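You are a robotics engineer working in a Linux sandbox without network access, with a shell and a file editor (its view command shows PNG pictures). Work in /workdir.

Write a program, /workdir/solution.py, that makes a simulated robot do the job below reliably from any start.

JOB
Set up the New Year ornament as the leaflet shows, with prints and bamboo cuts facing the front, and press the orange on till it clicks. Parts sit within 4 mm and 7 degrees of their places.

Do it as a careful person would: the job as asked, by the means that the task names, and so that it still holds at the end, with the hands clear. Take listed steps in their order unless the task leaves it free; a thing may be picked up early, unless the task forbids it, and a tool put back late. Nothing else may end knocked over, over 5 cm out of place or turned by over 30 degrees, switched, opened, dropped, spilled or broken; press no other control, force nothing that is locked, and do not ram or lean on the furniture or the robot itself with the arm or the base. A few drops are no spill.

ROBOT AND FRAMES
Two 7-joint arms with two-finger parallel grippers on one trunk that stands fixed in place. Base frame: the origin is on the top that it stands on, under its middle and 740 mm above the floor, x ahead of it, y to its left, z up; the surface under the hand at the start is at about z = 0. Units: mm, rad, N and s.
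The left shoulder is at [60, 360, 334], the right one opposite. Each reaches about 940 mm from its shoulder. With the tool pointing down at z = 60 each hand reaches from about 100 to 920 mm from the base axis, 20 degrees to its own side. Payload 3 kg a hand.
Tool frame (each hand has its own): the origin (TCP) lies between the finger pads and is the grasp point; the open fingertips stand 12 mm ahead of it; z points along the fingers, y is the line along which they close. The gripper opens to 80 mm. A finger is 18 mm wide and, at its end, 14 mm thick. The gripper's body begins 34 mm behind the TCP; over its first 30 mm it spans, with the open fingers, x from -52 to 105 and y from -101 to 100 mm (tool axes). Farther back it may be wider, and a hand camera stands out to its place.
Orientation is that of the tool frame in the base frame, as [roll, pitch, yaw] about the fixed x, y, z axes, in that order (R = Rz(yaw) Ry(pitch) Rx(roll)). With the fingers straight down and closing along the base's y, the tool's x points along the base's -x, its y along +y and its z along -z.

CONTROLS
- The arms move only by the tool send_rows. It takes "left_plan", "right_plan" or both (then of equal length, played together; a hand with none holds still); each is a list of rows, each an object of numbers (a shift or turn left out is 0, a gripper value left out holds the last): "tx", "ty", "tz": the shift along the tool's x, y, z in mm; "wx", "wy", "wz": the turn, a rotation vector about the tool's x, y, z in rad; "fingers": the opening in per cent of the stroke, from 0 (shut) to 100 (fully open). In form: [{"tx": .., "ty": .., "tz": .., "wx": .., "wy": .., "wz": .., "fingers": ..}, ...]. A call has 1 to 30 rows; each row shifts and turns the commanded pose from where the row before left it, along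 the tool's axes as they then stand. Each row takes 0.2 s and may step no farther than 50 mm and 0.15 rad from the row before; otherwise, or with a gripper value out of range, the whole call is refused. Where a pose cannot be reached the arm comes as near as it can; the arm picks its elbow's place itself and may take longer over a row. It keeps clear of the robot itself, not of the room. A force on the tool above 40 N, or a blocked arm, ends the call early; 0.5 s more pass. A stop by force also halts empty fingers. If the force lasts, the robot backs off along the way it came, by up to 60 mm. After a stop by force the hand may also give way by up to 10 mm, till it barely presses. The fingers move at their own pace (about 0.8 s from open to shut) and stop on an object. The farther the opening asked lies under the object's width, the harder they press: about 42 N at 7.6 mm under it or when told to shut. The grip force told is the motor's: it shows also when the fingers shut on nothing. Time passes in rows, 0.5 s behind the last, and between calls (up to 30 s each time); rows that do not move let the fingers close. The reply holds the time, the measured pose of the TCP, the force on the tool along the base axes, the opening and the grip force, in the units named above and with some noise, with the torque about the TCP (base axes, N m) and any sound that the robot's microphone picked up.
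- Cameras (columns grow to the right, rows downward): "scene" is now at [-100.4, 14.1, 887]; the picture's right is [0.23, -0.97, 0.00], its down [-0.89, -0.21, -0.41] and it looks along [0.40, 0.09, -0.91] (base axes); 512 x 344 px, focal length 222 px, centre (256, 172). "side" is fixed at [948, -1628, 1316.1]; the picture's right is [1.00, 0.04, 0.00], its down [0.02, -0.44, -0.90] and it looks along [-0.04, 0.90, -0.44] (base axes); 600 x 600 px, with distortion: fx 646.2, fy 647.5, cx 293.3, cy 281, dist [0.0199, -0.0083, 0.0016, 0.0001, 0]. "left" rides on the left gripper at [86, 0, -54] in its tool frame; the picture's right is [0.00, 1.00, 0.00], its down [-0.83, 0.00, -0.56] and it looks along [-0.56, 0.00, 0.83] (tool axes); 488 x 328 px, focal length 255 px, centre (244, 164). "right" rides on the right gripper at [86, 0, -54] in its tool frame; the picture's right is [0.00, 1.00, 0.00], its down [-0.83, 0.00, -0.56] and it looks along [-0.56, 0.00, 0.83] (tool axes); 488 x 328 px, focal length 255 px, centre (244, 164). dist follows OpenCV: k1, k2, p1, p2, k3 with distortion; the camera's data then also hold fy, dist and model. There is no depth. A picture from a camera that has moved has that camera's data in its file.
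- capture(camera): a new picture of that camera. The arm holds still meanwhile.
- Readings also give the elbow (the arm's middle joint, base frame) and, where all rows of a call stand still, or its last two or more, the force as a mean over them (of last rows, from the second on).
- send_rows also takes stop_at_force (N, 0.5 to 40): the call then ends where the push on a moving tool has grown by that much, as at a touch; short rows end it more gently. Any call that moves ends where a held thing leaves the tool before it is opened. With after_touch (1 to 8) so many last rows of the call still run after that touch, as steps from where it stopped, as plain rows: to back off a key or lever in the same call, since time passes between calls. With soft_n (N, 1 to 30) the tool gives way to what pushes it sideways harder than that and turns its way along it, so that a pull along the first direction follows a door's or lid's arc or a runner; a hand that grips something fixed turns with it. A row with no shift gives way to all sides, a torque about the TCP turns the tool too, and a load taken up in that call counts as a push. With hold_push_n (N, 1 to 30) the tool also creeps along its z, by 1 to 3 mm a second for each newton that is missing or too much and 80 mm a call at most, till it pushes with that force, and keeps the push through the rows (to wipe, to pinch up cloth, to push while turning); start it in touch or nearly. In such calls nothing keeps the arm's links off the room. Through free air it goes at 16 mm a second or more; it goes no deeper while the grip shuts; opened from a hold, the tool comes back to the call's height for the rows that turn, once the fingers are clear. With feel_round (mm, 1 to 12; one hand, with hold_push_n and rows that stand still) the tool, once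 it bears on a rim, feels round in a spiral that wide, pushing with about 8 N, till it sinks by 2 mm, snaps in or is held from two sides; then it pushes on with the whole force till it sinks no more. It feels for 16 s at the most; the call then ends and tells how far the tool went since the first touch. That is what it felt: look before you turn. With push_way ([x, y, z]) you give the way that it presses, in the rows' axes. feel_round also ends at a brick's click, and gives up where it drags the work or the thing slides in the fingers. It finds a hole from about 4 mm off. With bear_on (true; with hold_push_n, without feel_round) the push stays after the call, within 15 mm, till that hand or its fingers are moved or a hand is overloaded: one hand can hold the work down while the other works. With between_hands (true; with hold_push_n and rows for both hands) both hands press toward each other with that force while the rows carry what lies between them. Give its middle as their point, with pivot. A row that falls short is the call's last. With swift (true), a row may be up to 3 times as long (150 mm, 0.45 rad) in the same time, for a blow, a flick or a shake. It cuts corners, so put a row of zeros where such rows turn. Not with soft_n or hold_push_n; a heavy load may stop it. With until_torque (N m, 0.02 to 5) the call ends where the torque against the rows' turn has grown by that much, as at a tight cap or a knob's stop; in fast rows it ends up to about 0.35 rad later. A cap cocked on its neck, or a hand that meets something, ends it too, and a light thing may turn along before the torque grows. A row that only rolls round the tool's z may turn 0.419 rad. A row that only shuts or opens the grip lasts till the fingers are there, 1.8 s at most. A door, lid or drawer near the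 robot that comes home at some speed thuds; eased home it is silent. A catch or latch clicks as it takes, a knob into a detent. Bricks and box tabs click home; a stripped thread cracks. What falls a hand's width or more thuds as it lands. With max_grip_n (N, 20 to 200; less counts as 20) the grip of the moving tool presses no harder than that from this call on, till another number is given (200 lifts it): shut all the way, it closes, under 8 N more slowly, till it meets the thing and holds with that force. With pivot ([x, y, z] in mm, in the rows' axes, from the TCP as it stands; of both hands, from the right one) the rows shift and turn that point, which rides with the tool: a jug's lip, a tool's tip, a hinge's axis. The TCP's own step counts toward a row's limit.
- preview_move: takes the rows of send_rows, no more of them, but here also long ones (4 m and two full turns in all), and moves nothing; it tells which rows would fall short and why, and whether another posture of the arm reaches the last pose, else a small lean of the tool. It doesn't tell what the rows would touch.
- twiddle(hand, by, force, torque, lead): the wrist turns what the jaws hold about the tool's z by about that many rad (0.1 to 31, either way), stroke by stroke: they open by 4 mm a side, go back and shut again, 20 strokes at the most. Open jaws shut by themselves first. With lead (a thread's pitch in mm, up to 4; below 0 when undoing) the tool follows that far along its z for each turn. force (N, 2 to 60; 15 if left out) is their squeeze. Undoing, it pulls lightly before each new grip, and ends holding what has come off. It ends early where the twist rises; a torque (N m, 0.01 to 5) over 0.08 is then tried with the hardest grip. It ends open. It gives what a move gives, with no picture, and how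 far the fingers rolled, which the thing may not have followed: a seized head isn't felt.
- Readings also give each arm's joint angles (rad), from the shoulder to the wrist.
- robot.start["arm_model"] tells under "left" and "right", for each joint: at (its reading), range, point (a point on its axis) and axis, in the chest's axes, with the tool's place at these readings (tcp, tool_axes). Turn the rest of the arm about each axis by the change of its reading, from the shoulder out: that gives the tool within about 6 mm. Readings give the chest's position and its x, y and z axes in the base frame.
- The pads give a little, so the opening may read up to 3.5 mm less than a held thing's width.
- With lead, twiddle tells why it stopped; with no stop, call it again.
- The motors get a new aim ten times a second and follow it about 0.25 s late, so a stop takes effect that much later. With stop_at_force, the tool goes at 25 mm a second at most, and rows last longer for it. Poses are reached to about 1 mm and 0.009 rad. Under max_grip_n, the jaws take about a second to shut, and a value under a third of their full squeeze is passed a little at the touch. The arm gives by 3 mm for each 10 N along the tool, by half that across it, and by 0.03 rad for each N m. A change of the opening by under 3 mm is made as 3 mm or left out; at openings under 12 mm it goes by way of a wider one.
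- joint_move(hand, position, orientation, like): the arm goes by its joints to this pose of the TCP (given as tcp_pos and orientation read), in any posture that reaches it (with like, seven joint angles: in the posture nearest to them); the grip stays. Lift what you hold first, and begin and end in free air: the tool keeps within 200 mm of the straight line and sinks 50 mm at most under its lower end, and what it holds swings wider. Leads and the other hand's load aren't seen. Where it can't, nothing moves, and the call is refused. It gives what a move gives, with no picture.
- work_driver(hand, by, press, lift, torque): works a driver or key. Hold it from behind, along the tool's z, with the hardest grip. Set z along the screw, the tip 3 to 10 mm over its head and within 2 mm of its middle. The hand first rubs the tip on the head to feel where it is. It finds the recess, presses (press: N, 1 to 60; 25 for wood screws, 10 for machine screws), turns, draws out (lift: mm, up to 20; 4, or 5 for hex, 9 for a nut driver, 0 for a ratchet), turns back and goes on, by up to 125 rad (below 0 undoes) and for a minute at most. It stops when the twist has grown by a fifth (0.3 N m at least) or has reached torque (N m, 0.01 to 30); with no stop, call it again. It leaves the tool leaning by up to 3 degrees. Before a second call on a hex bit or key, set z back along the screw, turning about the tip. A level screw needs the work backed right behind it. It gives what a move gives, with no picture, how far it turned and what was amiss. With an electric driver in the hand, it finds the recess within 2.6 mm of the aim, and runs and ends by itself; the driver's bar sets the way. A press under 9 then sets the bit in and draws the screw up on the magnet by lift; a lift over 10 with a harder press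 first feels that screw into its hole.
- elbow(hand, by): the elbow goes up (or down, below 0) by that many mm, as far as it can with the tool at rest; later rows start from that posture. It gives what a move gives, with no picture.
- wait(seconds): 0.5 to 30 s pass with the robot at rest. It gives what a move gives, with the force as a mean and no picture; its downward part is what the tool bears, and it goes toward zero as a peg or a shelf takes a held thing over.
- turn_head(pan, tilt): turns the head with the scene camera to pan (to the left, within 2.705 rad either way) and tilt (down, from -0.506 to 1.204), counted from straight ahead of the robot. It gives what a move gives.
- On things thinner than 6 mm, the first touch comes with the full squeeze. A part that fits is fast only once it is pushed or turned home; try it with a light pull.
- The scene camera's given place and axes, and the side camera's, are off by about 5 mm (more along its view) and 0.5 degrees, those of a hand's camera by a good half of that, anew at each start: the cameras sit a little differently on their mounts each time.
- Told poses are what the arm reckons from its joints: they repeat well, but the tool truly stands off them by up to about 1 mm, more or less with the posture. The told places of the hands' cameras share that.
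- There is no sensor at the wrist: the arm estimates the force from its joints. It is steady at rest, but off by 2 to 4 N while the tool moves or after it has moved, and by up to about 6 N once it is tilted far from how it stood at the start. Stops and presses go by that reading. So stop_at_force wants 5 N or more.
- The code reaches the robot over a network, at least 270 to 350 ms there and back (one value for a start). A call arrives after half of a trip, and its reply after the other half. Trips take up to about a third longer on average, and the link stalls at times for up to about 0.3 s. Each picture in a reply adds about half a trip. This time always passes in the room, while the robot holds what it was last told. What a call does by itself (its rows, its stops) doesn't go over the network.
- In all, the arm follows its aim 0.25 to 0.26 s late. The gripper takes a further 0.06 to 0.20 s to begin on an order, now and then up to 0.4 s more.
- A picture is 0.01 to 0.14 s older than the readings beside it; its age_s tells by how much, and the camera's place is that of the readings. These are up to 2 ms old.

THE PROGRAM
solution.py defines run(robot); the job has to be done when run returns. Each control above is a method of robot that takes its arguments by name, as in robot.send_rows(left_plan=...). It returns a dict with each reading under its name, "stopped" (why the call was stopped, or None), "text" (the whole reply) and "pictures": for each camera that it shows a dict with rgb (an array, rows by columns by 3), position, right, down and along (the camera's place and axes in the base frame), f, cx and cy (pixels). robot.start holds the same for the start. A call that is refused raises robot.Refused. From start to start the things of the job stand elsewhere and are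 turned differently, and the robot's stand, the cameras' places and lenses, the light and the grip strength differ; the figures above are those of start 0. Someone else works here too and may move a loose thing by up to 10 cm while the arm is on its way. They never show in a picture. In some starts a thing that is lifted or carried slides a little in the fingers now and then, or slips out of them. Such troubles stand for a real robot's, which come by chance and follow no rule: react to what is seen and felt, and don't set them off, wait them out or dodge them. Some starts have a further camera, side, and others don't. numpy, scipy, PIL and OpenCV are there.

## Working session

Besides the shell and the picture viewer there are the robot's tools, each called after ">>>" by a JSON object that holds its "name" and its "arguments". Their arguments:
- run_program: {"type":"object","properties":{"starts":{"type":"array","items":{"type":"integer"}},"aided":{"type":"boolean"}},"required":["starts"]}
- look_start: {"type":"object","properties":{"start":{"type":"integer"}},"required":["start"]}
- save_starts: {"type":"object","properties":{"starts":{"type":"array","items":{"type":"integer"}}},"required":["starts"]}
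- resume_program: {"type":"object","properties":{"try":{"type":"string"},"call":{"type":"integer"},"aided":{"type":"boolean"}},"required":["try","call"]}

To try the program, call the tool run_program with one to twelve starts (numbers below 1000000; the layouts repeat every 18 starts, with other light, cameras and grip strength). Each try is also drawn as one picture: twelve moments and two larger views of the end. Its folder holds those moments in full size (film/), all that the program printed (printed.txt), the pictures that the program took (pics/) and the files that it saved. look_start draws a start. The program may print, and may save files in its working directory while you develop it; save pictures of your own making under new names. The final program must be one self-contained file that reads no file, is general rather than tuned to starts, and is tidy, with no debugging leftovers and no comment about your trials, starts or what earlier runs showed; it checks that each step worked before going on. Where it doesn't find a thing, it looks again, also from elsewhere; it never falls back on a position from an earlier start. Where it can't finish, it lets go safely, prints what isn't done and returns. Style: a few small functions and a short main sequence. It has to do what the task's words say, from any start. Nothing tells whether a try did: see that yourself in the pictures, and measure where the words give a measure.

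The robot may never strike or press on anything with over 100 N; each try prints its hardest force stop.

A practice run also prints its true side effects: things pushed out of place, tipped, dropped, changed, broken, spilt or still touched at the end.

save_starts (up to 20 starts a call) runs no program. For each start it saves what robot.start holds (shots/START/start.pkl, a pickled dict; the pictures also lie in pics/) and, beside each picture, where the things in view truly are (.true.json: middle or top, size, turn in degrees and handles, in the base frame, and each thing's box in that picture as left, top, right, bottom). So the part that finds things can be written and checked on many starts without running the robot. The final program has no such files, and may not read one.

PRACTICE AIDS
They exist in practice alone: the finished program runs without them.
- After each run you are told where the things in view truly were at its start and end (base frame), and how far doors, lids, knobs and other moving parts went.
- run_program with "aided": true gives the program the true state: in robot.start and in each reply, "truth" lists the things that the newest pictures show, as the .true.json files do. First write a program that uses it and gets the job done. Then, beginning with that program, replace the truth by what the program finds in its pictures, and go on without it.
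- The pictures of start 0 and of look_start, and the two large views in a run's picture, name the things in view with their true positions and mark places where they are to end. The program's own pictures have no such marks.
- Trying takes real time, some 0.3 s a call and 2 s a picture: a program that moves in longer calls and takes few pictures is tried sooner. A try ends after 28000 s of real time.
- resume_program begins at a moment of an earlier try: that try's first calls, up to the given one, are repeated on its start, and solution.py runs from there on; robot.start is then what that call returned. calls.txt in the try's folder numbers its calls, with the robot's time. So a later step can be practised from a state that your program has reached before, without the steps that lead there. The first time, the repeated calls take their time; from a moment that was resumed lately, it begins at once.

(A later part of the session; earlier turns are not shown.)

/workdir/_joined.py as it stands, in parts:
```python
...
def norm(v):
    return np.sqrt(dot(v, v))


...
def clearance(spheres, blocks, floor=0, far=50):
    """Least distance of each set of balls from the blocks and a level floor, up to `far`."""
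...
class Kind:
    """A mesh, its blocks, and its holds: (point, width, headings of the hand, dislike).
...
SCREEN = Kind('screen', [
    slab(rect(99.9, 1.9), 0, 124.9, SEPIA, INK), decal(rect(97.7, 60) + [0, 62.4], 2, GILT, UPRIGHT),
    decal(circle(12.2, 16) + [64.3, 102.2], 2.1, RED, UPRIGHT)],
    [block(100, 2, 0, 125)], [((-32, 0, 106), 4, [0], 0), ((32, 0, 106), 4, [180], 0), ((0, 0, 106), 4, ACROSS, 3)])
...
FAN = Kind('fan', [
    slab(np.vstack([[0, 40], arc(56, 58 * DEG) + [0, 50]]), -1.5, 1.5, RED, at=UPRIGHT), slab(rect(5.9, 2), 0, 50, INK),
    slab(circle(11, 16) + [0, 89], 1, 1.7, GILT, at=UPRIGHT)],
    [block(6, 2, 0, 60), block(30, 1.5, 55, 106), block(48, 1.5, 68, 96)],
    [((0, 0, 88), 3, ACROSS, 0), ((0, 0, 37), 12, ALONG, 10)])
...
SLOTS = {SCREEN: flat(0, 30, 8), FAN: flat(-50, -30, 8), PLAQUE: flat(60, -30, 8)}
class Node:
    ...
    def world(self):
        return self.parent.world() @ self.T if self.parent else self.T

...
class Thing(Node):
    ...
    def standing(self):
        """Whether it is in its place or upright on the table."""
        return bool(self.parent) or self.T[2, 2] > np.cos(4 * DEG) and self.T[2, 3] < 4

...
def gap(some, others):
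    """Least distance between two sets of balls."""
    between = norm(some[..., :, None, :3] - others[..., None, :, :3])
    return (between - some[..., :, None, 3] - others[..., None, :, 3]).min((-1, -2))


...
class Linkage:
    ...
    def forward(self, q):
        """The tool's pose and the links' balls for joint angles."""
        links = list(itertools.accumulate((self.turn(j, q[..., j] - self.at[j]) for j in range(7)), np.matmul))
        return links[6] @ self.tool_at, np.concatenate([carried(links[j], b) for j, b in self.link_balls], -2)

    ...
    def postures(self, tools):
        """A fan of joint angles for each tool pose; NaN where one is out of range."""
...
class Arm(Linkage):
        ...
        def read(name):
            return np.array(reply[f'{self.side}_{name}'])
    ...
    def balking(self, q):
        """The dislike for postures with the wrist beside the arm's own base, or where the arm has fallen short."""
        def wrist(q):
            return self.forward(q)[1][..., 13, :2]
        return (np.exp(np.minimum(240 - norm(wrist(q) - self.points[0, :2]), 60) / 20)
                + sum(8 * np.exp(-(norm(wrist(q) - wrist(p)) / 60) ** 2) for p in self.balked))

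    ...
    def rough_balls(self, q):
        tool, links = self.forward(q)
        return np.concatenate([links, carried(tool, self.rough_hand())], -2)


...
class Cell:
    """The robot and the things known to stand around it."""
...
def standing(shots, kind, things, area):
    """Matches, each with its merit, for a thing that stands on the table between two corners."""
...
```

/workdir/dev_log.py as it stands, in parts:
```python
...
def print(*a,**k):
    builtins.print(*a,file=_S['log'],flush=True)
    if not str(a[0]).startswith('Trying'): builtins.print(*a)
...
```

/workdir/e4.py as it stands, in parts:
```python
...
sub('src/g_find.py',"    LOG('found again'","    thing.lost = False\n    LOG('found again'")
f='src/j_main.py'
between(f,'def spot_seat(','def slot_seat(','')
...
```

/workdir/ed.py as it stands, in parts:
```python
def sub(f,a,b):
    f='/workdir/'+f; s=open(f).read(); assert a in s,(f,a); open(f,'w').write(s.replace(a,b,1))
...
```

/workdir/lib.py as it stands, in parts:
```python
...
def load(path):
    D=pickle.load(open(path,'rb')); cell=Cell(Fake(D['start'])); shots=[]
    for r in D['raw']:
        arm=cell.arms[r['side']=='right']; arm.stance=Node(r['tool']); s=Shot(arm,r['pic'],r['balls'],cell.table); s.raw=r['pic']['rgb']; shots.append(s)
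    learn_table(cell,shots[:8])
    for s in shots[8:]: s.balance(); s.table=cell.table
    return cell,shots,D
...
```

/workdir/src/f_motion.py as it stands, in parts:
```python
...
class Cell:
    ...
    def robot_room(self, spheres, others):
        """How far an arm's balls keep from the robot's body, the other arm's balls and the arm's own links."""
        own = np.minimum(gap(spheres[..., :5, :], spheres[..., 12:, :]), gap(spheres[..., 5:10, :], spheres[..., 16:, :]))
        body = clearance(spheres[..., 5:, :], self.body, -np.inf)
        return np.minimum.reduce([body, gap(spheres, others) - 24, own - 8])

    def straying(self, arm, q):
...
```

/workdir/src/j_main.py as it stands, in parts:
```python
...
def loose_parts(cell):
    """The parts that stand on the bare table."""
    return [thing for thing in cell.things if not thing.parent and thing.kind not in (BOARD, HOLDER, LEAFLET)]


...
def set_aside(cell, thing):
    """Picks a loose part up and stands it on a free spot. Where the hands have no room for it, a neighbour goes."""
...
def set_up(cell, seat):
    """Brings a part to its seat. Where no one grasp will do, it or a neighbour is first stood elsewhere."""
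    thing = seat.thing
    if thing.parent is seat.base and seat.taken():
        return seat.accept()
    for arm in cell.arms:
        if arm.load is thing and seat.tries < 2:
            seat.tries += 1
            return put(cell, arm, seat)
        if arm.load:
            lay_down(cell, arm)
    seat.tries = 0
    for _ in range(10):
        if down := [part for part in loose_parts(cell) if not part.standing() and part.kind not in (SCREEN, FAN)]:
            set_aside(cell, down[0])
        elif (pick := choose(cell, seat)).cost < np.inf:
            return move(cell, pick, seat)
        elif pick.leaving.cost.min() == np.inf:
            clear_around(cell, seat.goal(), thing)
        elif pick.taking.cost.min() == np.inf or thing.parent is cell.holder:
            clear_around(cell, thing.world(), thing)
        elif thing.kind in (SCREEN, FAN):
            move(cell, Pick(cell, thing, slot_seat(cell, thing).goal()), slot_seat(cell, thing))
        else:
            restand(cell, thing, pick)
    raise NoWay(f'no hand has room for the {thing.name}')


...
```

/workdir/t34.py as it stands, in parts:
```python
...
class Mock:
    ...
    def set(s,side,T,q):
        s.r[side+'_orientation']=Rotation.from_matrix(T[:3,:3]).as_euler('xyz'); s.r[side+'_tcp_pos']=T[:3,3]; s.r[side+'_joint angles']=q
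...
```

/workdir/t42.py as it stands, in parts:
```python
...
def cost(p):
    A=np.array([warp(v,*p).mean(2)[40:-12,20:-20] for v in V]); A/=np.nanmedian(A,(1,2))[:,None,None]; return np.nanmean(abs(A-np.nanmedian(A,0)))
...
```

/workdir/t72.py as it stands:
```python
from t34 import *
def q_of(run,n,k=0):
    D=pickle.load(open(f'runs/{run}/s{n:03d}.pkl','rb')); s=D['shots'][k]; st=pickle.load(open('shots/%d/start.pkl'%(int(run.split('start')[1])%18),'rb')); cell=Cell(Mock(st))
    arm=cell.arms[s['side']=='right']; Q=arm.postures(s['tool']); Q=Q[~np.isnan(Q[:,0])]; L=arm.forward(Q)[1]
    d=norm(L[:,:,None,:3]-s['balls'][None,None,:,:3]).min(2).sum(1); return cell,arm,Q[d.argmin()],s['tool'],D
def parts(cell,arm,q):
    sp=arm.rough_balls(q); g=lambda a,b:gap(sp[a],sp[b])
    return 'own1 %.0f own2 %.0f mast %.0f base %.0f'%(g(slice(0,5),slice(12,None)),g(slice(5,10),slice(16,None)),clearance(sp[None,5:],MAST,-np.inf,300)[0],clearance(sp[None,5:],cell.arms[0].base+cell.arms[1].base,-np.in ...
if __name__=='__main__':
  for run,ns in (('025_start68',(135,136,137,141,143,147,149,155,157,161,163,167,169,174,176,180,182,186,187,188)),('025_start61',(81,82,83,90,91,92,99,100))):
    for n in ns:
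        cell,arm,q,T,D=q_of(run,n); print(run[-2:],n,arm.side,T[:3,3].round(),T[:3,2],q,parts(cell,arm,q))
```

View /workdir/runs/026_start86/film.png

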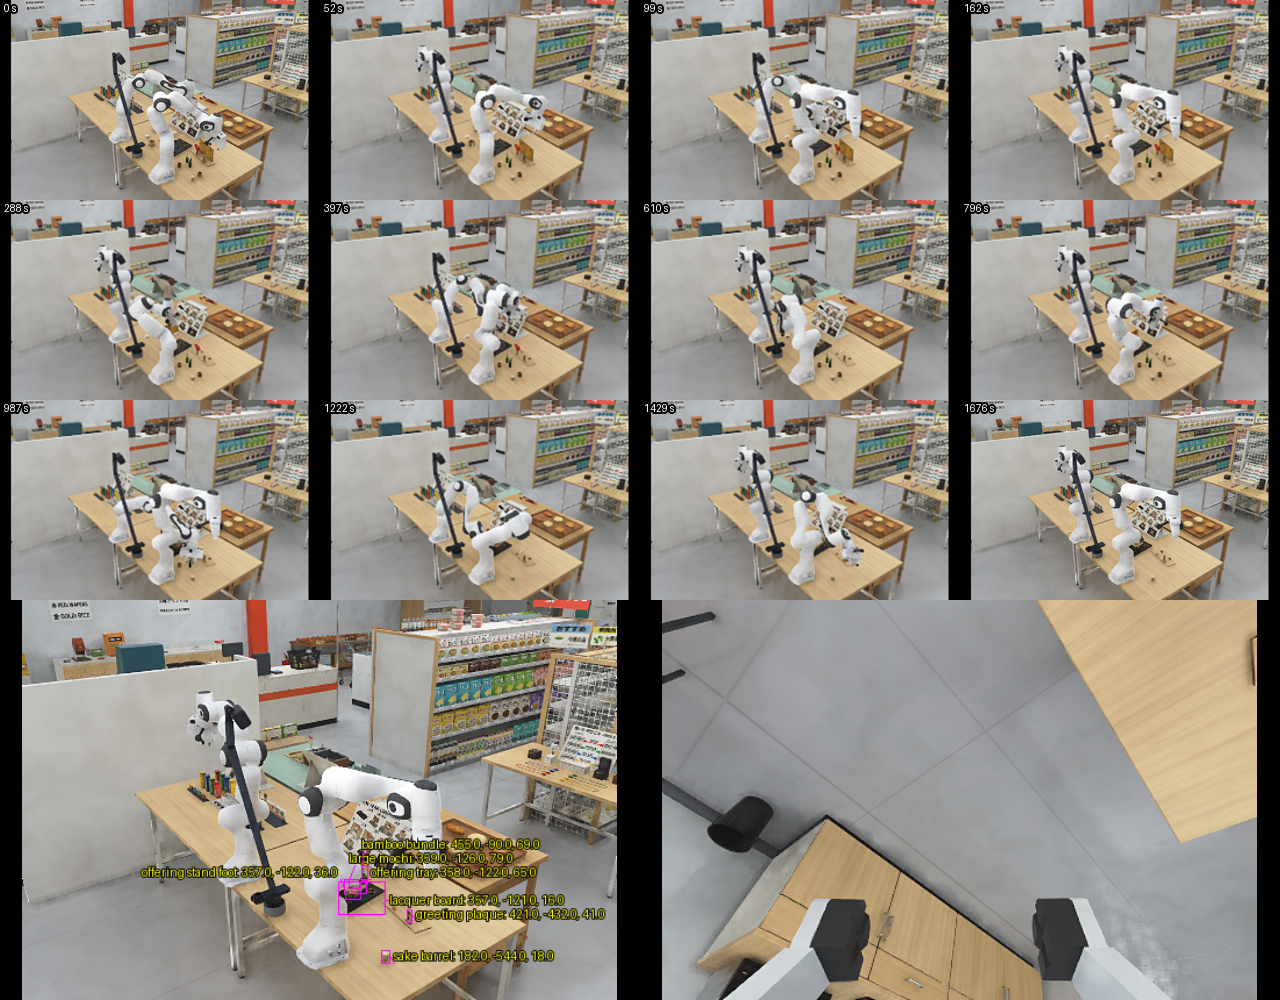

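```bash
cd /workdir && export OMP_NUM_THREADS=1 OPENBLAS_NUM_THREADS=1 && cat > t76.py <<'E'
from t72 import *
import re,ast
cell=Cell(Mock(pickle.load(open('shots/0/start.pkl','rb'))))
seen_=set()
for f in sorted(glob.glob('runs/02[2-9]*/log.txt')):
    last=None
    for l in open(f):
        m=re.match(r'\s+REFUSED (\w+) from (\[.*?\]) to (\[.*?\]) other (\[.*?\])',l)
        if m:
            arm=cell.arms[m[1]=='right']; a,b=np.array(ast.literal_eval(m[2])),np.array(ast.literal_eval(m[3]))
            if last is None: print(f[5:16],m[1][0],b,parts(cell,arm,b),'wr %.0f'%norm(arm.forward(b)[1][13,:2]-arm.points[0,:2]),l[-40:].strip()[-1:])
            last=b
        else: last=None
E
python t76.py; grep -c "fell short" runs/02[2-9]*/log.txt | grep -v ":0"
```

```text
023_start0/ r [ 0.82  0.89  0.56  1.51 -0.26  0.62 -0.73] own1 379 own2 208 mast 178 base 7 wr 623 d
023_start0/ r [-0.28  0.01 -0.39  2.63 -0.14  2.83 -0.45] own1 45 own2 20 mast 300 base 79 wr 343 d
023_start0/ l [ 1.71  0.37 -0.75  2.1  -1.08  0.37 -0.34] own1 294 own2 218 mast 114 base 193 wr 491 d
023_start0/ r [-0.73  1.1   1.82  2.94 -1.27  2.03 -3.2 ] own1 14 own2 164 mast 90 base 19 wr 242 d
023_start0/ l [ 1.06  0.76  0.21  1.38 -0.48  0.48  0.55] own1 380 own2 211 mast 133 base 82 wr 645 d
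023_start1/ l [-0.89 -0.22  0.6   2.64  0.47  1.09 -2.72] own1 190 own2 225 mast 202 base 180 wr 330 d
023_start11 l [ 2.21 -0.73 -0.97  2.98 -1.23  1.62 -0.37] own1 18 own2 173 mast 65 base 45 wr 226 d
023_start11 l [ 2.21 -0.72 -0.96  2.98 -1.22  1.62 -0.37] own1 19 own2 173 mast 63 base 44 wr 226 d
023_start11 r [ 1.09  0.77  0.12  1.37 -0.16  1.   -1.54] own1 386 own2 191 mast 130 base 97 wr 647 d
023_start11 r [ 0.97  0.21 -0.18  2.23  1.69  0.13  0.42] own1 307 own2 207 mast 174 base 286 wr 457 d
023_start11 r [ 1.47  0.57 -0.26  1.68 -0.16  1.13 -0.84] own1 372 own2 197 mast 82 base 77 wr 590 d
023_start12 r [-1.26  1.08  1.64  2.91 -1.31  0.94 -0.37] own1 17 own2 217 mast 166 base 67 wr 254 d
023_start12 r [-1.59  0.44  1.94  2.58 -1.6   1.06  0.81] own1 121 own2 225 mast 300 base 163 wr 348 d
023_start12 r [ 1.82 -0.77 -1.41  2.94 -1.1   0.67 -0.49] own1 18 own2 214 mast 167 base 64 wr 244 d
023_start12 r [ 1.83 -0.77 -1.41  2.94 -1.1   0.67 -0.49] own1 18 own2 214 mast 165 base 64 wr 244 d
023_start12 l [-0.28  0.28  1.53  2.12 -0.35  1.16 -1.4 ] own1 286 own2 211 mast 167 base 165 wr 458 d
023_start12 l [-1.58 -1.58  0.8   0.87 -0.72  2.47 -1.48] own1 298 own2 52 mast 57 base 177 wr 670 d
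023_start12 l [-1.09 -0.14  0.42  2.17  0.15  1.23 -1.64] own1 294 own2 204 mast 255 base 300 wr 421 d
023_start13 l [ 0.57 -0.31 -0.87  2.97 -2.46 -0.32  1.15] own1 25 own2 176 mast 245 base 33 wr 234 d
023_start13 r [ 1.29  0.71 -0.11  1.52 -0.18  0.72 -2.13] own1 380 own2 202 mast 97 base 70 wr 623 d
023_start13 r [ 1.04  0.17 -0.26  2.32  1.63 -0.03  0.17] own1 280 own2 198 mast 171 base 286 wr 433 d
023_start13 r [ 1.5   0.41 -0.21  1.99  0.14  0.65 -1.21] own1 351 own2 200 mast 101 base 56 wr 522 d
023_start16 l [ 0.29  0.44  0.5   1.85 -1.12 -0.2  -1.89] own1 337 own2 186 mast 256 base 263 wr 549 d
023_start16 r [ 0.23 -0.24  0.95  2.31 -1.59  0.2  -0.18] own1 214 own2 211 mast 91 base 144 wr 402 d
023_start16 l [-0.61  0.07  0.62  2.36  0.28  1.09 -2.61] own1 273 own2 225 mast 264 base 267 wr 417 d
023_start3/ r [ 0.64 -0.11  0.63  2.13  0.28 -0.2  -0.64] own1 336 own2 185 mast 99 base 266 wr 434 d
023_start5/ l [ 1.64 -1.45  1.45  2.65  0.51  2.4  -1.05] own1 17 own2 75 mast 226 base 29 wr 334 d
023_start7/ l [-1.34  0.98  1.66  2.92 -1.03  0.96 -1.43] own1 25 own2 226 mast 191 base 78 wr 251 d
023_start7/ r [ 0.68  1.19  0.95  1.19 -0.88  1.04 -0.37] own1 380 own2 215 mast 211 base 21 wr 673 d
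023_start7/ r [ 0.54 -0.81  0.13  2.3   0.8   0.57  0.59] own1 309 own2 224 mast 149 base 276 wr 209 d
023_start7/ l [ 1.48 -0.78 -0.98  2.88  2.44 -0.43 -3.31] own1 27 own2 167 mast 233 base 60 wr 252 d
023_start7/ l [-0.87 -0.42  1.72  1.82  0.11  0.4  -0.88] own1 363 own2 219 mast 67 base 271 wr 506 d
023_start7/ l [-0.84 -0.63  0.68  2.92  0.71  1.23 -2.84] own1 98 own2 221 mast 111 base 86 wr 237 d
024_start19 r [ 1.09  1.24  0.31  0.57 -0.31  1.43 -0.14] own1 382 own2 189 mast 101 base 83 wr 718 d
024_start19 r [1.1  0.97 0.2  1.26 0.94 0.84 1.27] own1 388 own2 227 mast 115 base 18 wr 662 d
024_start19 r [-0.94 -0.23  1.24  2.72 -2.71 -0.52  0.1 ] own1 52 own2 159 mast 156 base 63 wr 314 d
024_start19 r [ 0.97  0.9   0.41  1.09 -0.37  1.29 -0.37] own1 389 own2 208 mast 143 base 68 wr 681 d
024_start20 r [ 1.42 -0.09 -1.26  2.56 -0.34  1.47 -0.14] own1 119 own2 185 mast 246 base 136 wr 361 d
024_start20 r [-1.09 -0.62  1.18  2.9  -2.43 -0.05  0.21] own1 12 own2 197 mast 104 base 64 wr 256 d
024_start20 r [-0.92 -0.64  0.95  2.87 -1.19  0.25  0.21] own1 40 own2 213 mast 96 base 89 wr 258 d
024_start20 l [ 0.95  0.88  0.37  1.3  -0.52  1.   -1.67] own1 382 own2 223 mast 151 base 75 wr 658 d
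024_start20 l [ 0.69  1.15  0.93  1.15 -0.87  1.16 -3.31] own1 381 own2 220 mast 208 base 40 wr 678 d
024_start21 l [-0.51 -0.15  1.53  2.82  2.34 -0.45 -0.84] own1 44 own2 165 mast 130 base 49 wr 282 d
024_start21 l [-0.33 -0.95  1.35  2.73 -2.4   0.36 -3.08] own1 79 own2 218 mast 24 base 120 wr 307 d
024_start22 r [ 0.66 -0.31 -0.43  2.96  2.48 -0.47 -1.43] own1 23 own2 163 mast 227 base 10 wr 237 d
024_start23 r [ 2.4   0.2  -1.2   2.65  2.55 -0.52  0.68] own1 88 own2 159 mast 115 base 115 wr 337 d
024_start23 r [-2.13  0.64  1.79  2.97 -2.35  0.58 -1.2 ] own1 18 own2 200 mast 300 base 49 wr 234 d
024_start23 l [-1.21 -1.23  1.42  2.93  1.03  1.3  -1.43] own1 69 own2 198 mast 2 base 84 wr 247 d
024_start23 r [ 1.01  0.89  0.26  1.22 -0.12  1.09 -1.9 ] own1 389 own2 190 mast 140 base 95 wr 669 d
024_start26 l [ 1.27 -0.34 -1.02  2.65  1.23  1.35 -2.02] own1 167 own2 200 mast 284 base 206 wr 329 d
024_start26 r [ 0.95  0.65  0.4   1.58 -0.17  0.95 -1.43] own1 377 own2 193 mast 151 base 50 wr 609 d
024_start26 l [ 1.69 -0.24 -0.8   2.78  2.48 -0.51 -1.67] own1 48 own2 160 mast 207 base 55 wr 294 d
024_start26 l [ 0.87  0.84  0.5   1.37 -0.46  0.97 -2.72] own1 381 own2 226 mast 167 base 50 wr 647 d
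024_start27 l [ 1.13  1.12  0.43  0.55 -0.46  1.5  -1.78] own1 381 own2 179 mast 88 base 106 wr 708 d
024_start31 l [ 1.08 -0.13 -0.97  2.69 -0.21  0.54 -2.84] own1 157 own2 223 mast 248 base 192 wr 323 d
024_start31 l [-0.34 -0.31  0.6   2.75 -1.8  -0.11  0.14] own1 100 own2 192 mast 146 base 125 wr 297 d
024_start31 r [-0.32 -0.41  0.99  2.8  -2.56 -0.49 -0.02] own1 43 own2 162 mast 114 base 63 wr 286 d
024_start38 l [ 1.27 -0.42 -1.89  2.58 -2.8  -0.52  1.51] own1 82 own2 159 mast 300 base 90 wr 358 d
024_start38 r [ 0.17 -0.74  0.93  2.61 -1.69 -0.19  0.52] own1 123 own2 187 mast 52 base 181 wr 310 d
024_start45 r [ 0.85  1.1   0.63  1.08 -0.23  1.1  -1.55] own1 391 own2 187 mast 167 base 72 wr 686 d
024_start46 l [-0.53  0.5   1.43  2.42 -1.94 -0.43 -0.12] own1 173 own2 167 mast 157 base 191 wr 404 d
024_start49 l [ 0.95  0.85  0.53  1.14 -0.48  1.23 -2.02] own1 387 own2 211 mast 143 base 80 wr 671 d
024_start49 l [-0.4  -1.06  1.38  2.81 -2.4  -0.43 -0.26] own1 44 own2 167 mast 7 base 89 wr 284 d
024_start49 r [ 1.12  0.88  0.13  1.07 -0.14  1.27 -0.49] own1 391 own2 204 mast 117 base 82 wr 683 d
024_start49 r [ 0.27 -0.1  -0.29  2.87 -2.04 -0.36  0.68] own1 75 own2 173 mast 230 base 73 wr 267 d
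025_start58 r [ 1.2   0.72 -0.01  1.49 -0.03  0.74  0.13] own1 381 own2 226 mast 112 base 76 wr 628 d
025_start58 l [-0.99  1.25  2.17  2.97 -1.39  1.41  1.74] own1 14 own2 174 mast 121 base 93 wr 208 d
025_start58 l [-1.32  0.88  1.61  2.83 -1.85  0.56  1.04] own1 41 own2 202 mast 206 base 69 wr 280 d
025_start58 l [-1.32  0.88  1.61  2.83 -1.85  0.57  1.04] own1 41 own2 202 mast 206 base 69 wr 280 d
025_start58 l [ 1.41  0.19 -0.05  2.39  1.44  0.2  -2.12] own1 289 own2 211 mast 96 base 132 wr 415 d
025_start58 r [-0.06 -0.5   0.68  2.37 -1.61 -0.03 -0.17] own1 208 own2 198 mast 121 base 250 wr 347 d
025_start58 r [-1.9   0.93  1.62  2.82 -1.3   0.99 -0.26] own1 44 own2 220 mast 300 base 91 wr 283 d
025_start60 l [-0.59 -0.28  2.11  2.29  1.49 -0.23 -0.55] own1 260 own2 184 mast 27 base 79 wr 440 d
025_start60 l [ 0.22  0.21 -1.34  2.68 -0.56  2.44 -1.3 ] own1 20 own2 60 mast 300 base 67 wr 327 d
025_start60 r [ 1.22  0.22 -0.38  2.26  1.65 -0.04  0.19] own1 288 own2 197 mast 158 base 284 wr 450 d
025_start61 l [-0.56  1.37  1.69  2.84 -1.38  1.52 -2.96] own1 37 own2 210 mast 46 base 85 wr 275 d
025_start61 l [-1.05  0.44  1.68  2.89 -1.41  1.8   0.02] own1 22 own2 143 mast 194 base 54 wr 260 d
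025_start61 r [ 0.69  1.17  0.92  1.18 -0.82  1.03 -0.49] own1 381 own2 211 mast 208 base 31 wr 674 d
025_start61 l [ 1.48 -0.79 -0.99  2.88  2.43 -0.43 -3.31] own1 27 own2 167 mast 235 base 61 wr 252 d
025_start61 l [ 0.78 -0.02 -0.51  2.21 -1.89  0.03  1.47] own1 264 own2 191 mast 219 base 268 wr 437 d
025_start61 l [-2.14  0.9   1.5   2.39 -2.64 -0.43 -1.6 ] own1 150 own2 167 mast 300 base 203 wr 414 d
025_start61 l [-1.52  0.7   1.35  2.89 -2.56 -0.36 -2.29] own1 10 own2 173 mast 187 base 29 wr 253 d
025_start61 l [ 1.25 -0.51 -0.25  2.59  1.56 -0.25 -0.86] own1 202 own2 182 mast 240 base 271 wr 297 d
025_start61 l [-1.87  0.51  1.58  2.92 -2.45 -0.29 -2.25] own1 8 own2 179 mast 233 base 38 wr 248 d
025_start61 l [-1.87  0.51  1.58  2.92 -2.45 -0.3  -2.25] own1 8 own2 178 mast 233 base 37 wr 248 d
025_start61 l [-1.87  0.7   1.81  2.9  -1.55 -0.36 -1.62] own1 19 own2 173 mast 300 base 62 wr 257 d
025_start61 l [ 1.27 -0.51 -1.56  2.92 -2.45 -0.3  -2.25] own1 8 own2 178 mast 233 base 37 wr 248 d
025_start61 r [-1.87  1.57  1.43  2.9  -1.95  1.28 -2.37] own1 25 own2 194 mast 300 base 27 wr 255 d
025_start64 l [-0.28 -0.63  1.15  2.71 -2.49 -0.36 -2.96] own1 70 own2 173 mast 85 base 107 wr 308 d
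025_start64 l [ 0.43  0.44  0.5   0.83 -0.26  1.59 -1.19] own1 389 own2 173 mast 232 base 263 wr 538 d
025_start66 r [-1.28  1.36  2.71  2.89  0.48  0.13  1.01] own1 122 own2 207 mast 135 base 216 wr 136 d
025_start66 r [ 0.69 -1.27  0.86  2.89 -1.28  2.97  0.56] own1 37 own2 14 mast 82 base 109 wr 213 d
025_start66 l [ 1.08  0.8   0.2   1.27 -0.42  1.12 -1.33] own1 384 own2 216 mast 127 base 86 wr 660 d
025_start66 r [-1.89  1.54  1.7   2.96 -1.05  1.34 -1.08] own1 13 own2 182 mast 289 base 69 wr 236 d
025_start68 r [ 0.77 -0.22 -1.11  2.04  0.04  0.83  1.39] own1 343 own2 227 mast 283 base 297 wr 442 d
025_start68 r [ 0.39 -0.3  -1.15  2.77  2.73 -0.52 -1.08] own1 40 own2 159 mast 290 base 12 wr 298 d
025_start68 r [-2.46  1.18  1.84  2.89 -1.19  1.53 -3.08] own1 31 own2 210 mast 300 base 89 wr 256 d
025_start68 r [ 0.18 -1.21 -1.3   2.96 -1.13  1.57  0.33] own1 14 own2 178 mast 300 base 64 wr 234 d
025_start68 r [ 0.39 -0.29 -1.14  2.78  2.74 -0.51 -1.08] own1 39 own2 160 mast 289 base 8 wr 295 d
025_start68 r [ 1.16  0.17 -2.22  2.78 -2.72 -0.52 -2.14] own1 41 own2 159 mast 285 base 9 wr 295 d
025_start68 r [ 1.51 -0.24 -1.78  2.63 -1.62  0.21 -2.07] own1 103 own2 198 mast 300 base 130 wr 343 d
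025_start68 r [-1.07  0.18  0.96  2.38 -1.6  -0.43 -2.51] own1 192 own2 167 mast 300 base 202 wr 415 d
025_start69 r [ 0.77  0.97  0.65  1.31 -0.22  1.13  1.27] own1 387 own2 216 mast 189 base 26 wr 657 d
025_start69 l [ 0.81 -1.58 -1.02  1.41  1.14  1.24 -0.57] own1 384 own2 221 mast 300 base 185 wr 599 d
025_start69 r [ 0.26 -0.23  1.2   2.67 -0.84  1.07 -2.06] own1 109 own2 193 mast 22 base 153 wr 328 d
025_start69 r [ 0.84  0.19 -0.07  2.28  1.64 -0.04  0.14] own1 289 own2 197 mast 181 base 288 wr 444 d
025_start71 r [-0.48 -0.56  1.55  2.46  0.07  0.74 -1.55] own1 216 own2 197 mast 56 base 217 wr 390 d
025_start71 l [ 0.83  1.07  0.66  1.1  -0.33  1.37 -2.25] own1 389 own2 207 mast 172 base 53 wr 684 d
025_start71 l [ 0.73  1.27  1.17  0.94 -0.95  1.68 -2.61] own1 384 own2 197 mast 196 base 40 wr 698 d
025_start71 l [-2.42 -1.27 -1.97  0.95 -0.95  1.68 -2.61] own1 383 own2 197 mast 199 base 40 wr 697 d
025_start71 l [-2.41 -1.28 -1.96  0.94 -0.96  1.69 -2.61] own1 383 own2 196 mast 196 base 35 wr 698 d
025_start71 l [-2.41 -1.27 -1.97  0.94 -0.95  1.68 -2.61] own1 384 own2 197 mast 196 base 39 wr 698 d
025_start71 l [ 1.11  0.16 -0.05  2.48 -1.47  0.09 -1.47] own1 212 own2 205 mast 123 base 109 wr 389 d
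025_start72 l [-1.18  0.11  1.68  2.89 -1.3  -0.42 -0.16] own1 24 own2 168 mast 138 base 55 wr 258 d
025_start72 r [ 1.25 -1.26 -1.51  2.88 -1.15  1.5  -2.25] own1 31 own2 179 mast 300 base 88 wr 264 d
025_start72 l [-0.92 -0.4  -0.27  2.05 -0.02  1.31 -1.01] own1 346 own2 208 mast 197 base 300 wr 349 d
025_start72 l [-0.75  0.31  0.54  2.18  0.72  1.03 -2.22] own1 323 own2 226 mast 300 base 275 wr 472 d
025_start72 l [-1.04 -0.63  0.87  2.21  0.79  1.77 -0.76] own1 212 own2 173 mast 119 base 272 wr 364 d
025_start72 r [-0.92  0.94  2.01  2.89 -1.39  1.86 -3.2 ] own1 31 own2 186 mast 127 base 83 wr 251 d
025_start74 l [ 1.12  1.09  0.22  0.73 -0.18  1.42  0.21] own1 387 own2 192 mast 104 base 89 wr 710 d
025_start74 l [ 1.1   0.78  0.12  1.33 -0.09  1.07 -0.99] own1 387 own2 225 mast 127 base 97 wr 653 d
025_start74 l [-0.93 -0.13  1.9   1.73 -0.02  1.19 -0.03] own1 369 own2 214 mast 134 base 284 wr 490 d
026_start73 r [0.8  1.11 0.7  1.19 0.05 0.88 1.51] own1 390 own2 227 mast 179 base 34 wr 672 d
026_start73 r [ 0.65  0.55  0.63  1.73 -0.87  0.97 -0.34] own1 354 own2 217 mast 204 base 120 wr 575 d
026_start73 r [-1.59  1.22  1.8   2.9  -1.08  1.57  0.57] own1 32 own2 189 mast 223 base 64 wr 254 d
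026_start73 r [-1.62  1.26  1.64  2.89 -1.15  1.53 -2.25] own1 28 own2 177 mast 231 base 87 wr 260 d
026_start73 r [ 1.91 -1.58 -1.43  2.89 -1.54  1.28 -0.65] own1 20 own2 198 mast 202 base 63 wr 258 d
026_start75 l [-2.42  1.01  1.55  2.84 -1.31  0.87 -0.49] own1 38 own2 227 mast 300 base 80 wr 276 d
026_start75 r [-0.36 -0.24  1.14  2.5  -1.25  0.07  0.96] own1 150 own2 204 mast 128 base 187 wr 371 d
026_start79 r [ 0.7   1.16  0.9   1.19 -0.83  1.02 -0.37] own1 381 own2 215 mast 205 base 25 wr 673 d
026_start79 l [ 1.22 -0.42 -0.39  2.71  1.85 -0.16 -2.79] own1 139 own2 189 mast 256 base 198 wr 294 d
026_start79 l [-1.99  1.11  1.69  2.87  2.62 -0.42 -0.69] own1 9 own2 168 mast 280 base 25 wr 266 d
026_start79 r [ 0.04  0.02  0.56  2.42 -1.93  0.01 -0.39] own1 207 own2 199 mast 194 base 204 wr 399 d
026_start80 l [ 0.13 -1.28 -0.07  2.42  0.13  0.68  0.17] own1 282 own2 224 mast 183 base 232 wr 45 d
026_start80 l [-0.23 -0.42  1.43  2.48 -2.29 -0.13 -2.99] own1 148 own2 191 mast 57 base 139 wr 380 d
026_start80 r [-0.02 -0.21  1.4   2.71 -0.56  2.67 -2.05] own1 5 own2 36 mast 34 base 37 wr 318 d
026_start83 l [ 0.57 -1.58  0.79  2.89  1.98 -0.3  -0.51] own1 85 own2 178 mast 92 base 183 wr 186 d
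026_start83 r [ 1.06  0.62  0.25  1.61 -0.33  0.97 -0.65] own1 372 own2 207 mast 135 base 54 wr 604 d
026_start83 r [ 1.11  0.77  0.1   1.37 -0.17  1.01 -1.5 ] own1 386 own2 190 mast 126 base 92 wr 647 d
026_start83 r [ 1.07  0.21 -0.27  2.22  1.69  0.13  0.42] own1 309 own2 207 mast 168 base 285 wr 459 d
026_start83 r [ 1.47  0.57 -0.26  1.68 -0.16  1.13 -0.84] own1 372 own2 197 mast 82 base 77 wr 590 d
026_start84 l [ 1.07  0.73  0.22  1.39 -0.13  1.02 -0.44] own1 385 own2 226 mast 130 base 43 wr 642 d
026_start84 r [ 0.14 -0.77  1.19  2.77 -2.44 -0.43 -3.24] own1 56 own2 167 mast 29 base 69 wr 291 d
026_start84 r [-0.09 -1.09  1.38  2.89 -2.52 -0.43 -2.71] own1 14 own2 167 mast 49 base 31 wr 259 d
026_start84 l [ 1.94  0.48 -0.91  1.98 -1.44  0.48 -0.16] own1 311 own2 222 mast 70 base 131 wr 519 d
026_start84 r [-1.53  1.01  1.69  2.88 -1.17  0.93 -0.73] own1 31 own2 205 mast 254 base 85 wr 263 d
026_start84 r [-1.53  1.01  1.69  2.88 -1.17  0.93 -0.73] own1 31 own2 205 mast 254 base 85 wr 263 d
026_start85 l [ 0.55 -1.35 -1.53  2.88 -1.33  1.47  0.92] own1 25 own2 180 mast 300 base 67 wr 264 d
026_start85 l [ 0.7  -1.25 -1.38  2.87 -1.34  1.43  0.78] own1 30 own2 186 mast 300 base 88 wr 264 d
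026_start85 r [ 1.14  0.17 -0.35  2.32  1.63 -0.03  0.17] own1 275 own2 198 mast 166 base 287 wr 433 d
026_start86 r [ 1.04  0.5  -1.88  2.88 -2.62 -0.31 -2.49] own1 9 own2 177 mast 260 base 0 wr 264 d
026_start86 r [ 1.13  0.61 -2.02  2.91 -1.55  0.1  -2.1 ] own1 21 own2 195 mast 234 base 64 wr 252 d
026_start86 r [-2.47  1.22  1.85  2.88 -1.2   1.58 -3.08] own1 34 own2 207 mast 300 base 93 wr 258 d
026_start86 r [ 1.2   0.57 -2.09  2.9  -1.62  0.13 -2.15] own1 28 own2 197 mast 225 base 70 wr 255 d
026_start86 r [-2.46  1.22  1.84  2.88 -1.2   1.58 -3.08] own1 34 own2 207 mast 300 base 91 wr 258 d
026_start86 r [ 1.04  0.49 -1.89  2.88 -2.63 -0.31 -2.49] own1 9 own2 177 mast 260 base 0 wr 264 d
026_start88 l [-1.86  0.31  1.4   2.56 -1.67  0.23 -1.51] own1 125 own2 212 mast 300 base 151 wr 364 d
026_start88 r [-0.04 -0.06  1.31  2.38 -1.88  0.4  -2.92] own1 186 own2 217 mast 63 base 74 wr 406 d
026_start89 l [ 1.03  0.73  0.27  1.37 -0.19  1.13 -1.55] own1 386 own2 213 mast 138 base 95 wr 644 d
026_start89 r [-0.94 -0.46  1.31  2.88 -1.04  0.5  -0.73] own1 34 own2 207 mast 117 base 70 wr 264 d
026_start89 l [ 1.04  0.73  0.26  1.38 -0.18  1.13 -1.55] own1 385 own2 213 mast 136 base 91 wr 643 d
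026_start89 r [ 1.29 -0.05 -0.04  2.46  2.27 -0.37 -1.82] own1 203 own2 172 mast 152 base 205 wr 385 d
026_start90 l [-1.03  0.34  1.33  2.46 -1.65  0.38 -0.54] own1 157 own2 218 mast 300 base 178 wr 393 d
026_start90 r [ 1.22 -1.29 -1.53  2.88 -1.15  1.49 -2.14] own1 31 own2 177 mast 300 base 86 wr 264 d
026_start90 l [ 2.05  0.47 -1.04  2.08 -1.15  0.52 -0.07] own1 285 own2 223 mast 70 base 149 wr 495 d
026_start90 r [ 0.85 -1.58  0.12  2.89  2.71  1.27 -0.1 ] own1 140 own2 206 mast 83 base 203 wr 45 d
026_start90 r [-0.74  1.11  1.82  2.94 -1.28  2.04 -3.2 ] own1 13 own2 163 mast 94 base 20 wr 242 d
026_start90 r [0.27 0.07 0.23 2.41 1.96 0.12 0.48] own1 254 own2 207 mast 209 base 254 wr 405 d
026_start92 l [ 1.09  0.83  0.15  1.29  0.11  0.83 -1.1 ] own1 388 own2 227 mast 126 base 83 wr 659 d
runs/025_start61/log.txt:10
runs/025_start72/log.txt:4
runs/026_start86/log.txt:20
```

```bash
cd /workdir && export OMP_NUM_THREADS=1 OPENBLAS_NUM_THREADS=1 && cp -r src old/src_026b && cat > t77.py <<'E'
import sys
from t72 import *
import t34
_choose=S.choose
def choose(cell,seat):
    p=_choose(cell,seat)
    if p.cost<np.inf:
        arm=p.arm; Q=arm.postures(p.thing.world()@p.hold); q0=Q[np.nan_to_num(norm(Q-p.q),nan=9).argmin()]
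        own=lambda q:gap(arm.rough_balls(q)[:5],arm.rough_balls(q)[12:])
        extra=p.cost-p.taking.cost.min()-p.leaving.cost.min()
        if extra>5 or min(own(q0),own(p.q))<50: print('    %s cost %.1f extra %.1f own %.0f %.0f balk %.1f'%(p.thing.name,p.cost,extra,own(q0),own(p.q),arm.balking(q0)),flush=True)
    return p
S.choose=choose
exec(open('t34.py').read().split('S.Kind.__reduce__')[1].split('\n',1)[1])
E
(python t77.py 0 1 2 3 4 5 6 7 8 > o1.txt 2>&1 &  python t77.py 9 10 11 12 13 14 15 16 17 > o2.txt 2>&1; wait); cat o1.txt o2.txt
```

```text
Still running in the background as job /tmp/bash_jobs.1000/242a05bbaeee (pid 12192).
```

```bash
cd /workdir; cat /tmp/bash_jobs.1000/242a05bbaeee/rc 2>/dev/null; cat o1.txt o2.txt
```

```text
0
layout 0
   None shift from [237. 103.] 134 to [262. 103.] 159 force [0. 0. 0.]
    tub cost 12.5 extra 5.6 own 378 374 balk 0.0
   bamboo aside to [440. 400.]
    bamboo cost 21.7 extra 11.0 own 385 384 balk 0.0
   397 moves, 118 s
layout 1
    tray cost 19.2 extra 6.0 own 391 391 balk 0.0
Trying another view, as no clear way.
Trying another view, as no clear way.
Trying another view, as no clear way.
   339 moves, 81 s
layout 2
   381 moves, 49 s
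layout 3
   None shift from [419.  36.] 2 to [397.35  48.5 ] 2 force [0. 0. 0.]
    tray cost 16.8 extra 4.5 own 76 37 balk 0.1
    bamboo cost 11.5 extra 5.1 own 56 22 balk 0.2
   363 moves, 48 s
layout 4
   359 moves, 45 s
layout 5
    bamboo cost 12.5 extra 5.6 own 59 32 balk 0.3
   barrel aside to [400. 240.]
   404 moves, 63 s
layout 6
Trying another view, as no clear way.
   372 moves, 55 s
layout 7
   None shift from [166. 121.] -84 to [276. 121.] -84 force [0. 0. 0.]
    tray cost 19.9 extra 6.1 own 174 112 balk 0.0
    tub cost 12.1 extra 5.5 own 31 20 balk 0.6
    barrel cost 9.6 extra 4.2 own 106 47 balk 0.1
Trying another view, as no clear way.
   380 moves, 66 s
layout 8
    barrel cost 7.9 extra 3.2 own 56 42 balk 0.2
   357 moves, 54 s
layout 9
    tray cost 20.6 extra 8.3 own 85 66 balk 0.4
   347 moves, 52 s
layout 10
    tub cost 10.5 extra 5.0 own 339 320 balk 0.0
   351 moves, 53 s
layout 11
   None shift from [240. 138.] -171 to [265. 138.] -146 force [0. 0. 0.]
    tray cost 22.1 extra 8.4 own 104 66 balk 0.0
    bamboo cost 14.5 extra 7.2 own 120 110 balk 0.0
   barrel aside to [600. -80.]
   389 moves, 108 s
layout 12
   None shift from [254. -71.] -6 to [292.11 -49.  ] -18 force [0. 0. 0.]
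   bamboo aside to [360. 160.]
   408 moves, 141 s
layout 13
   344 moves, 41 s
layout 14
    bamboo cost 12.5 extra 5.0 own 77 32 balk 0.2
    barrel cost 12.9 extra 6.6 own 26 13 balk 2.6
    plaque cost 15.1 extra 8.8 own 59 41 balk 0.4
   406 moves, 53 s
layout 15
   361 moves, 48 s
layout 16
    tray cost 21.6 extra 7.7 own 81 37 balk 0.1
   358 moves, 42 s
layout 17
    bamboo cost 13.1 extra 5.6 own 76 35 balk 0.1
   359 moves, 58 s
```

```bash
cd /workdir && export OMP_NUM_THREADS=1 OPENBLAS_NUM_THREADS=1 && cat > e1.py <<'E'
from ed import *
sub('src/f_motion.py',"""        own = np.minimum(gap(spheres[..., :5, :], spheres[..., 12:, :]), gap(spheres[..., 5:10, :], spheres[..., 16:, :]))
        body = clearance(spheres[..., 5:, :], self.body, -np.inf)
        return np.minimum.reduce([body, gap(spheres, others) - 24, own - 8])
""","""        return np.minimum.reduce([clearance(spheres[..., 5:, :], self.body, -np.inf), gap(spheres, others) - 24,
                                  gap(spheres[..., :5, :], spheres[..., 12:, :]) - 26,
                                  gap(spheres[..., 5:10, :], spheres[..., 16:, :]) - 8])
""")
sub('src/j_main.py',"""    \"\"\"Brings a part to its seat. Where no one grasp will do, it or a neighbour is first stood elsewhere.\"\"\"""","""    \"\"\"Brings a part to its seat. Where no one grasp will do well, it or a neighbour is first stood elsewhere.\"\"\"""")
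sub('src/j_main.py',"""    for _ in range(10):
        if down := [part for part in loose_parts(cell) if not part.standing() and part.kind not in (SCREEN, FAN)]:
            set_aside(cell, down[0])
        elif (pick := choose(cell, seat)).cost < np.inf:
""","""    for turn in range(1, 11):
        detour = np.inf if thing.kind in SLOTS else 14 * turn
        if down := [part for part in loose_parts(cell) if not part.standing() and part.kind not in (SCREEN, FAN)]:
            set_aside(cell, down[0])
        elif (pick := choose(cell, seat)).cost < pick.taking.cost.min() + pick.leaving.cost.min() + detour:
""")
E
cat ed.py; python e1.py && grep -n "barrel\|guesses" runs/026_start90/log.txt | tail -42 | cut -c1-200; (nohup python t77.py 14 3 7 5 0 11 12 17 16 8 > o1.txt 2>&1 &)
```

```text
def sub(f,a,b):
    f='/workdir/'+f; s=open(f).read(); assert a in s,(f,a); open(f,'w').write(s.replace(a,b,1))
def between(f,a,b,new):
    """replaces from the start of a up to the start of b (None: the end)"""
    f='/workdir/'+f; s=open(f).read(); i=s.index(a); j=len(s) if b is None else s.index(b,i+1); open(f,'w').write(s[:i]+new+s[j:])
159:        guesses [114. 113. 113. 113. 114.] 
161:        guesses [117. 117. 116. 116. 117.] 
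164:        guesses [105. 105. 105. 105. 105.] 
166:        guesses [139.] 
175:        guesses [100.  99.  99.  99.  99.] 
177:        guesses [95. 95. 95. 93. 94.] 
179:        guesses [93. 92. 92. 92. 94.] 
182:        guesses [100. 100. 100. 100. 100.] 
184:        guesses [141.] 
200:        guesses [32. 34. 34. 33. 18.] 
202:        guesses [48. 46. 46. 46. 46.] 
204:        guesses [53. 53. 51. 52. 51.] 
207:        guesses [33. 27. 30. 27. 28.] 
209:        guesses [115.] 
211:121 c697 t1805 barrel study merit 1.25 r0.83/206 miss   
212:122 c705 t1820 barrel take merit 1.24 r0.84/116 miss   
213:123 c708 t1824 barrel take merit 1.11 r0.64/260 miss   
214:124 c711 t1827 barrel take merit 0.71 r0.68/354 miss   
215:125 c712 t1829 barrel gripped right 31.0 of 32.0 pitch 20 cost 5  miss   
216:        guesses [67. 71. 70. 70. 68.] 
217:126 c717 t1839 barrel watch merit 0.68 r0.76/308 miss [  0.1 106.3   0.2   0.1]  slip [-0. -0.  0.  0.  0.  0.]
218:        guesses [57. 56. 56. 55. 52.] 
219:127 c724 t1856 barrel watch merit 0.58 r0.64/309 l0.70/106 miss [ 0.5 27.8  0.2  0.1]  slip [-0. -0. -0. -0.  0.  0.]
220:        guesses [61. 58. 58. 59. 58.] 
221:128 c728 t1863 barrel watch merit 0.61 r0.68/318 l0.73/94 miss [ 0.2 12.   0.4  0. ]  slip [ 0.1 -0.  -0.  -0.   0.1  0. ]
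222:129 c730 t1868 barrel inserted False [-1.2 -0.9 -0.7]  miss   
223:        guesses [30. 29. 38. 29. 41.] 
224:130 c733 t1872 barrel watch merit 0.41 r0.56/320 l0.32/76 miss [ 1.3 -0.3  0.7  9.8]  slip [-1.3  0.1  0.7 -3.4 -0.5  9.2]
225:        guesses [43. 55. 54. 28. 54.] 
226:131 c738 t1880 barrel watch merit 0.55 r0.68/329 l0.43/60 miss [ 2.1 13.2  1.   1.6]  slip [ 0.9  0.1 -0.4 -3.8  0.5 10.5]
227:        guesses [55. 54. 54. 54. 51.] 
228:132 c742 t1887 barrel watch merit 0.55 r0.67/329 l0.55/56 miss [ 0.2 12.1  0.1  0.2]  slip [ 0.9  0.1 -0.4 -3.8  0.5 10.5]
230:133 c744 t1894 barrel inserted True [-0.6 -0.2  0.7]  miss   
231:        guesses [30. 29. 31. 39. 45.] 
232:134 c747 t1901 barrel watch merit 0.45 r0.55/322 l0.49/45 miss [ 1.6 -0.6  0.8  0.7]  slip [-0.6  0.1  0.3 -3.6 -0.3  9.8]
233:        guesses [122.] 
234:135 c753 t1911 barrel verify merit 1.22 r0.87/218 l0.60/163 miss [1.1 0.3 0.5 0.8]  
240:        guesses [57. 69. 45. 68. 69.] 
242:        guesses [94. 94. 93. 93. 93.] 
244:        guesses [90. 90. 90. 72. 89.] 
247:        guesses [67. 65. 64. 64. 66.] 
249:        guesses [98. 97. 97.] 
```

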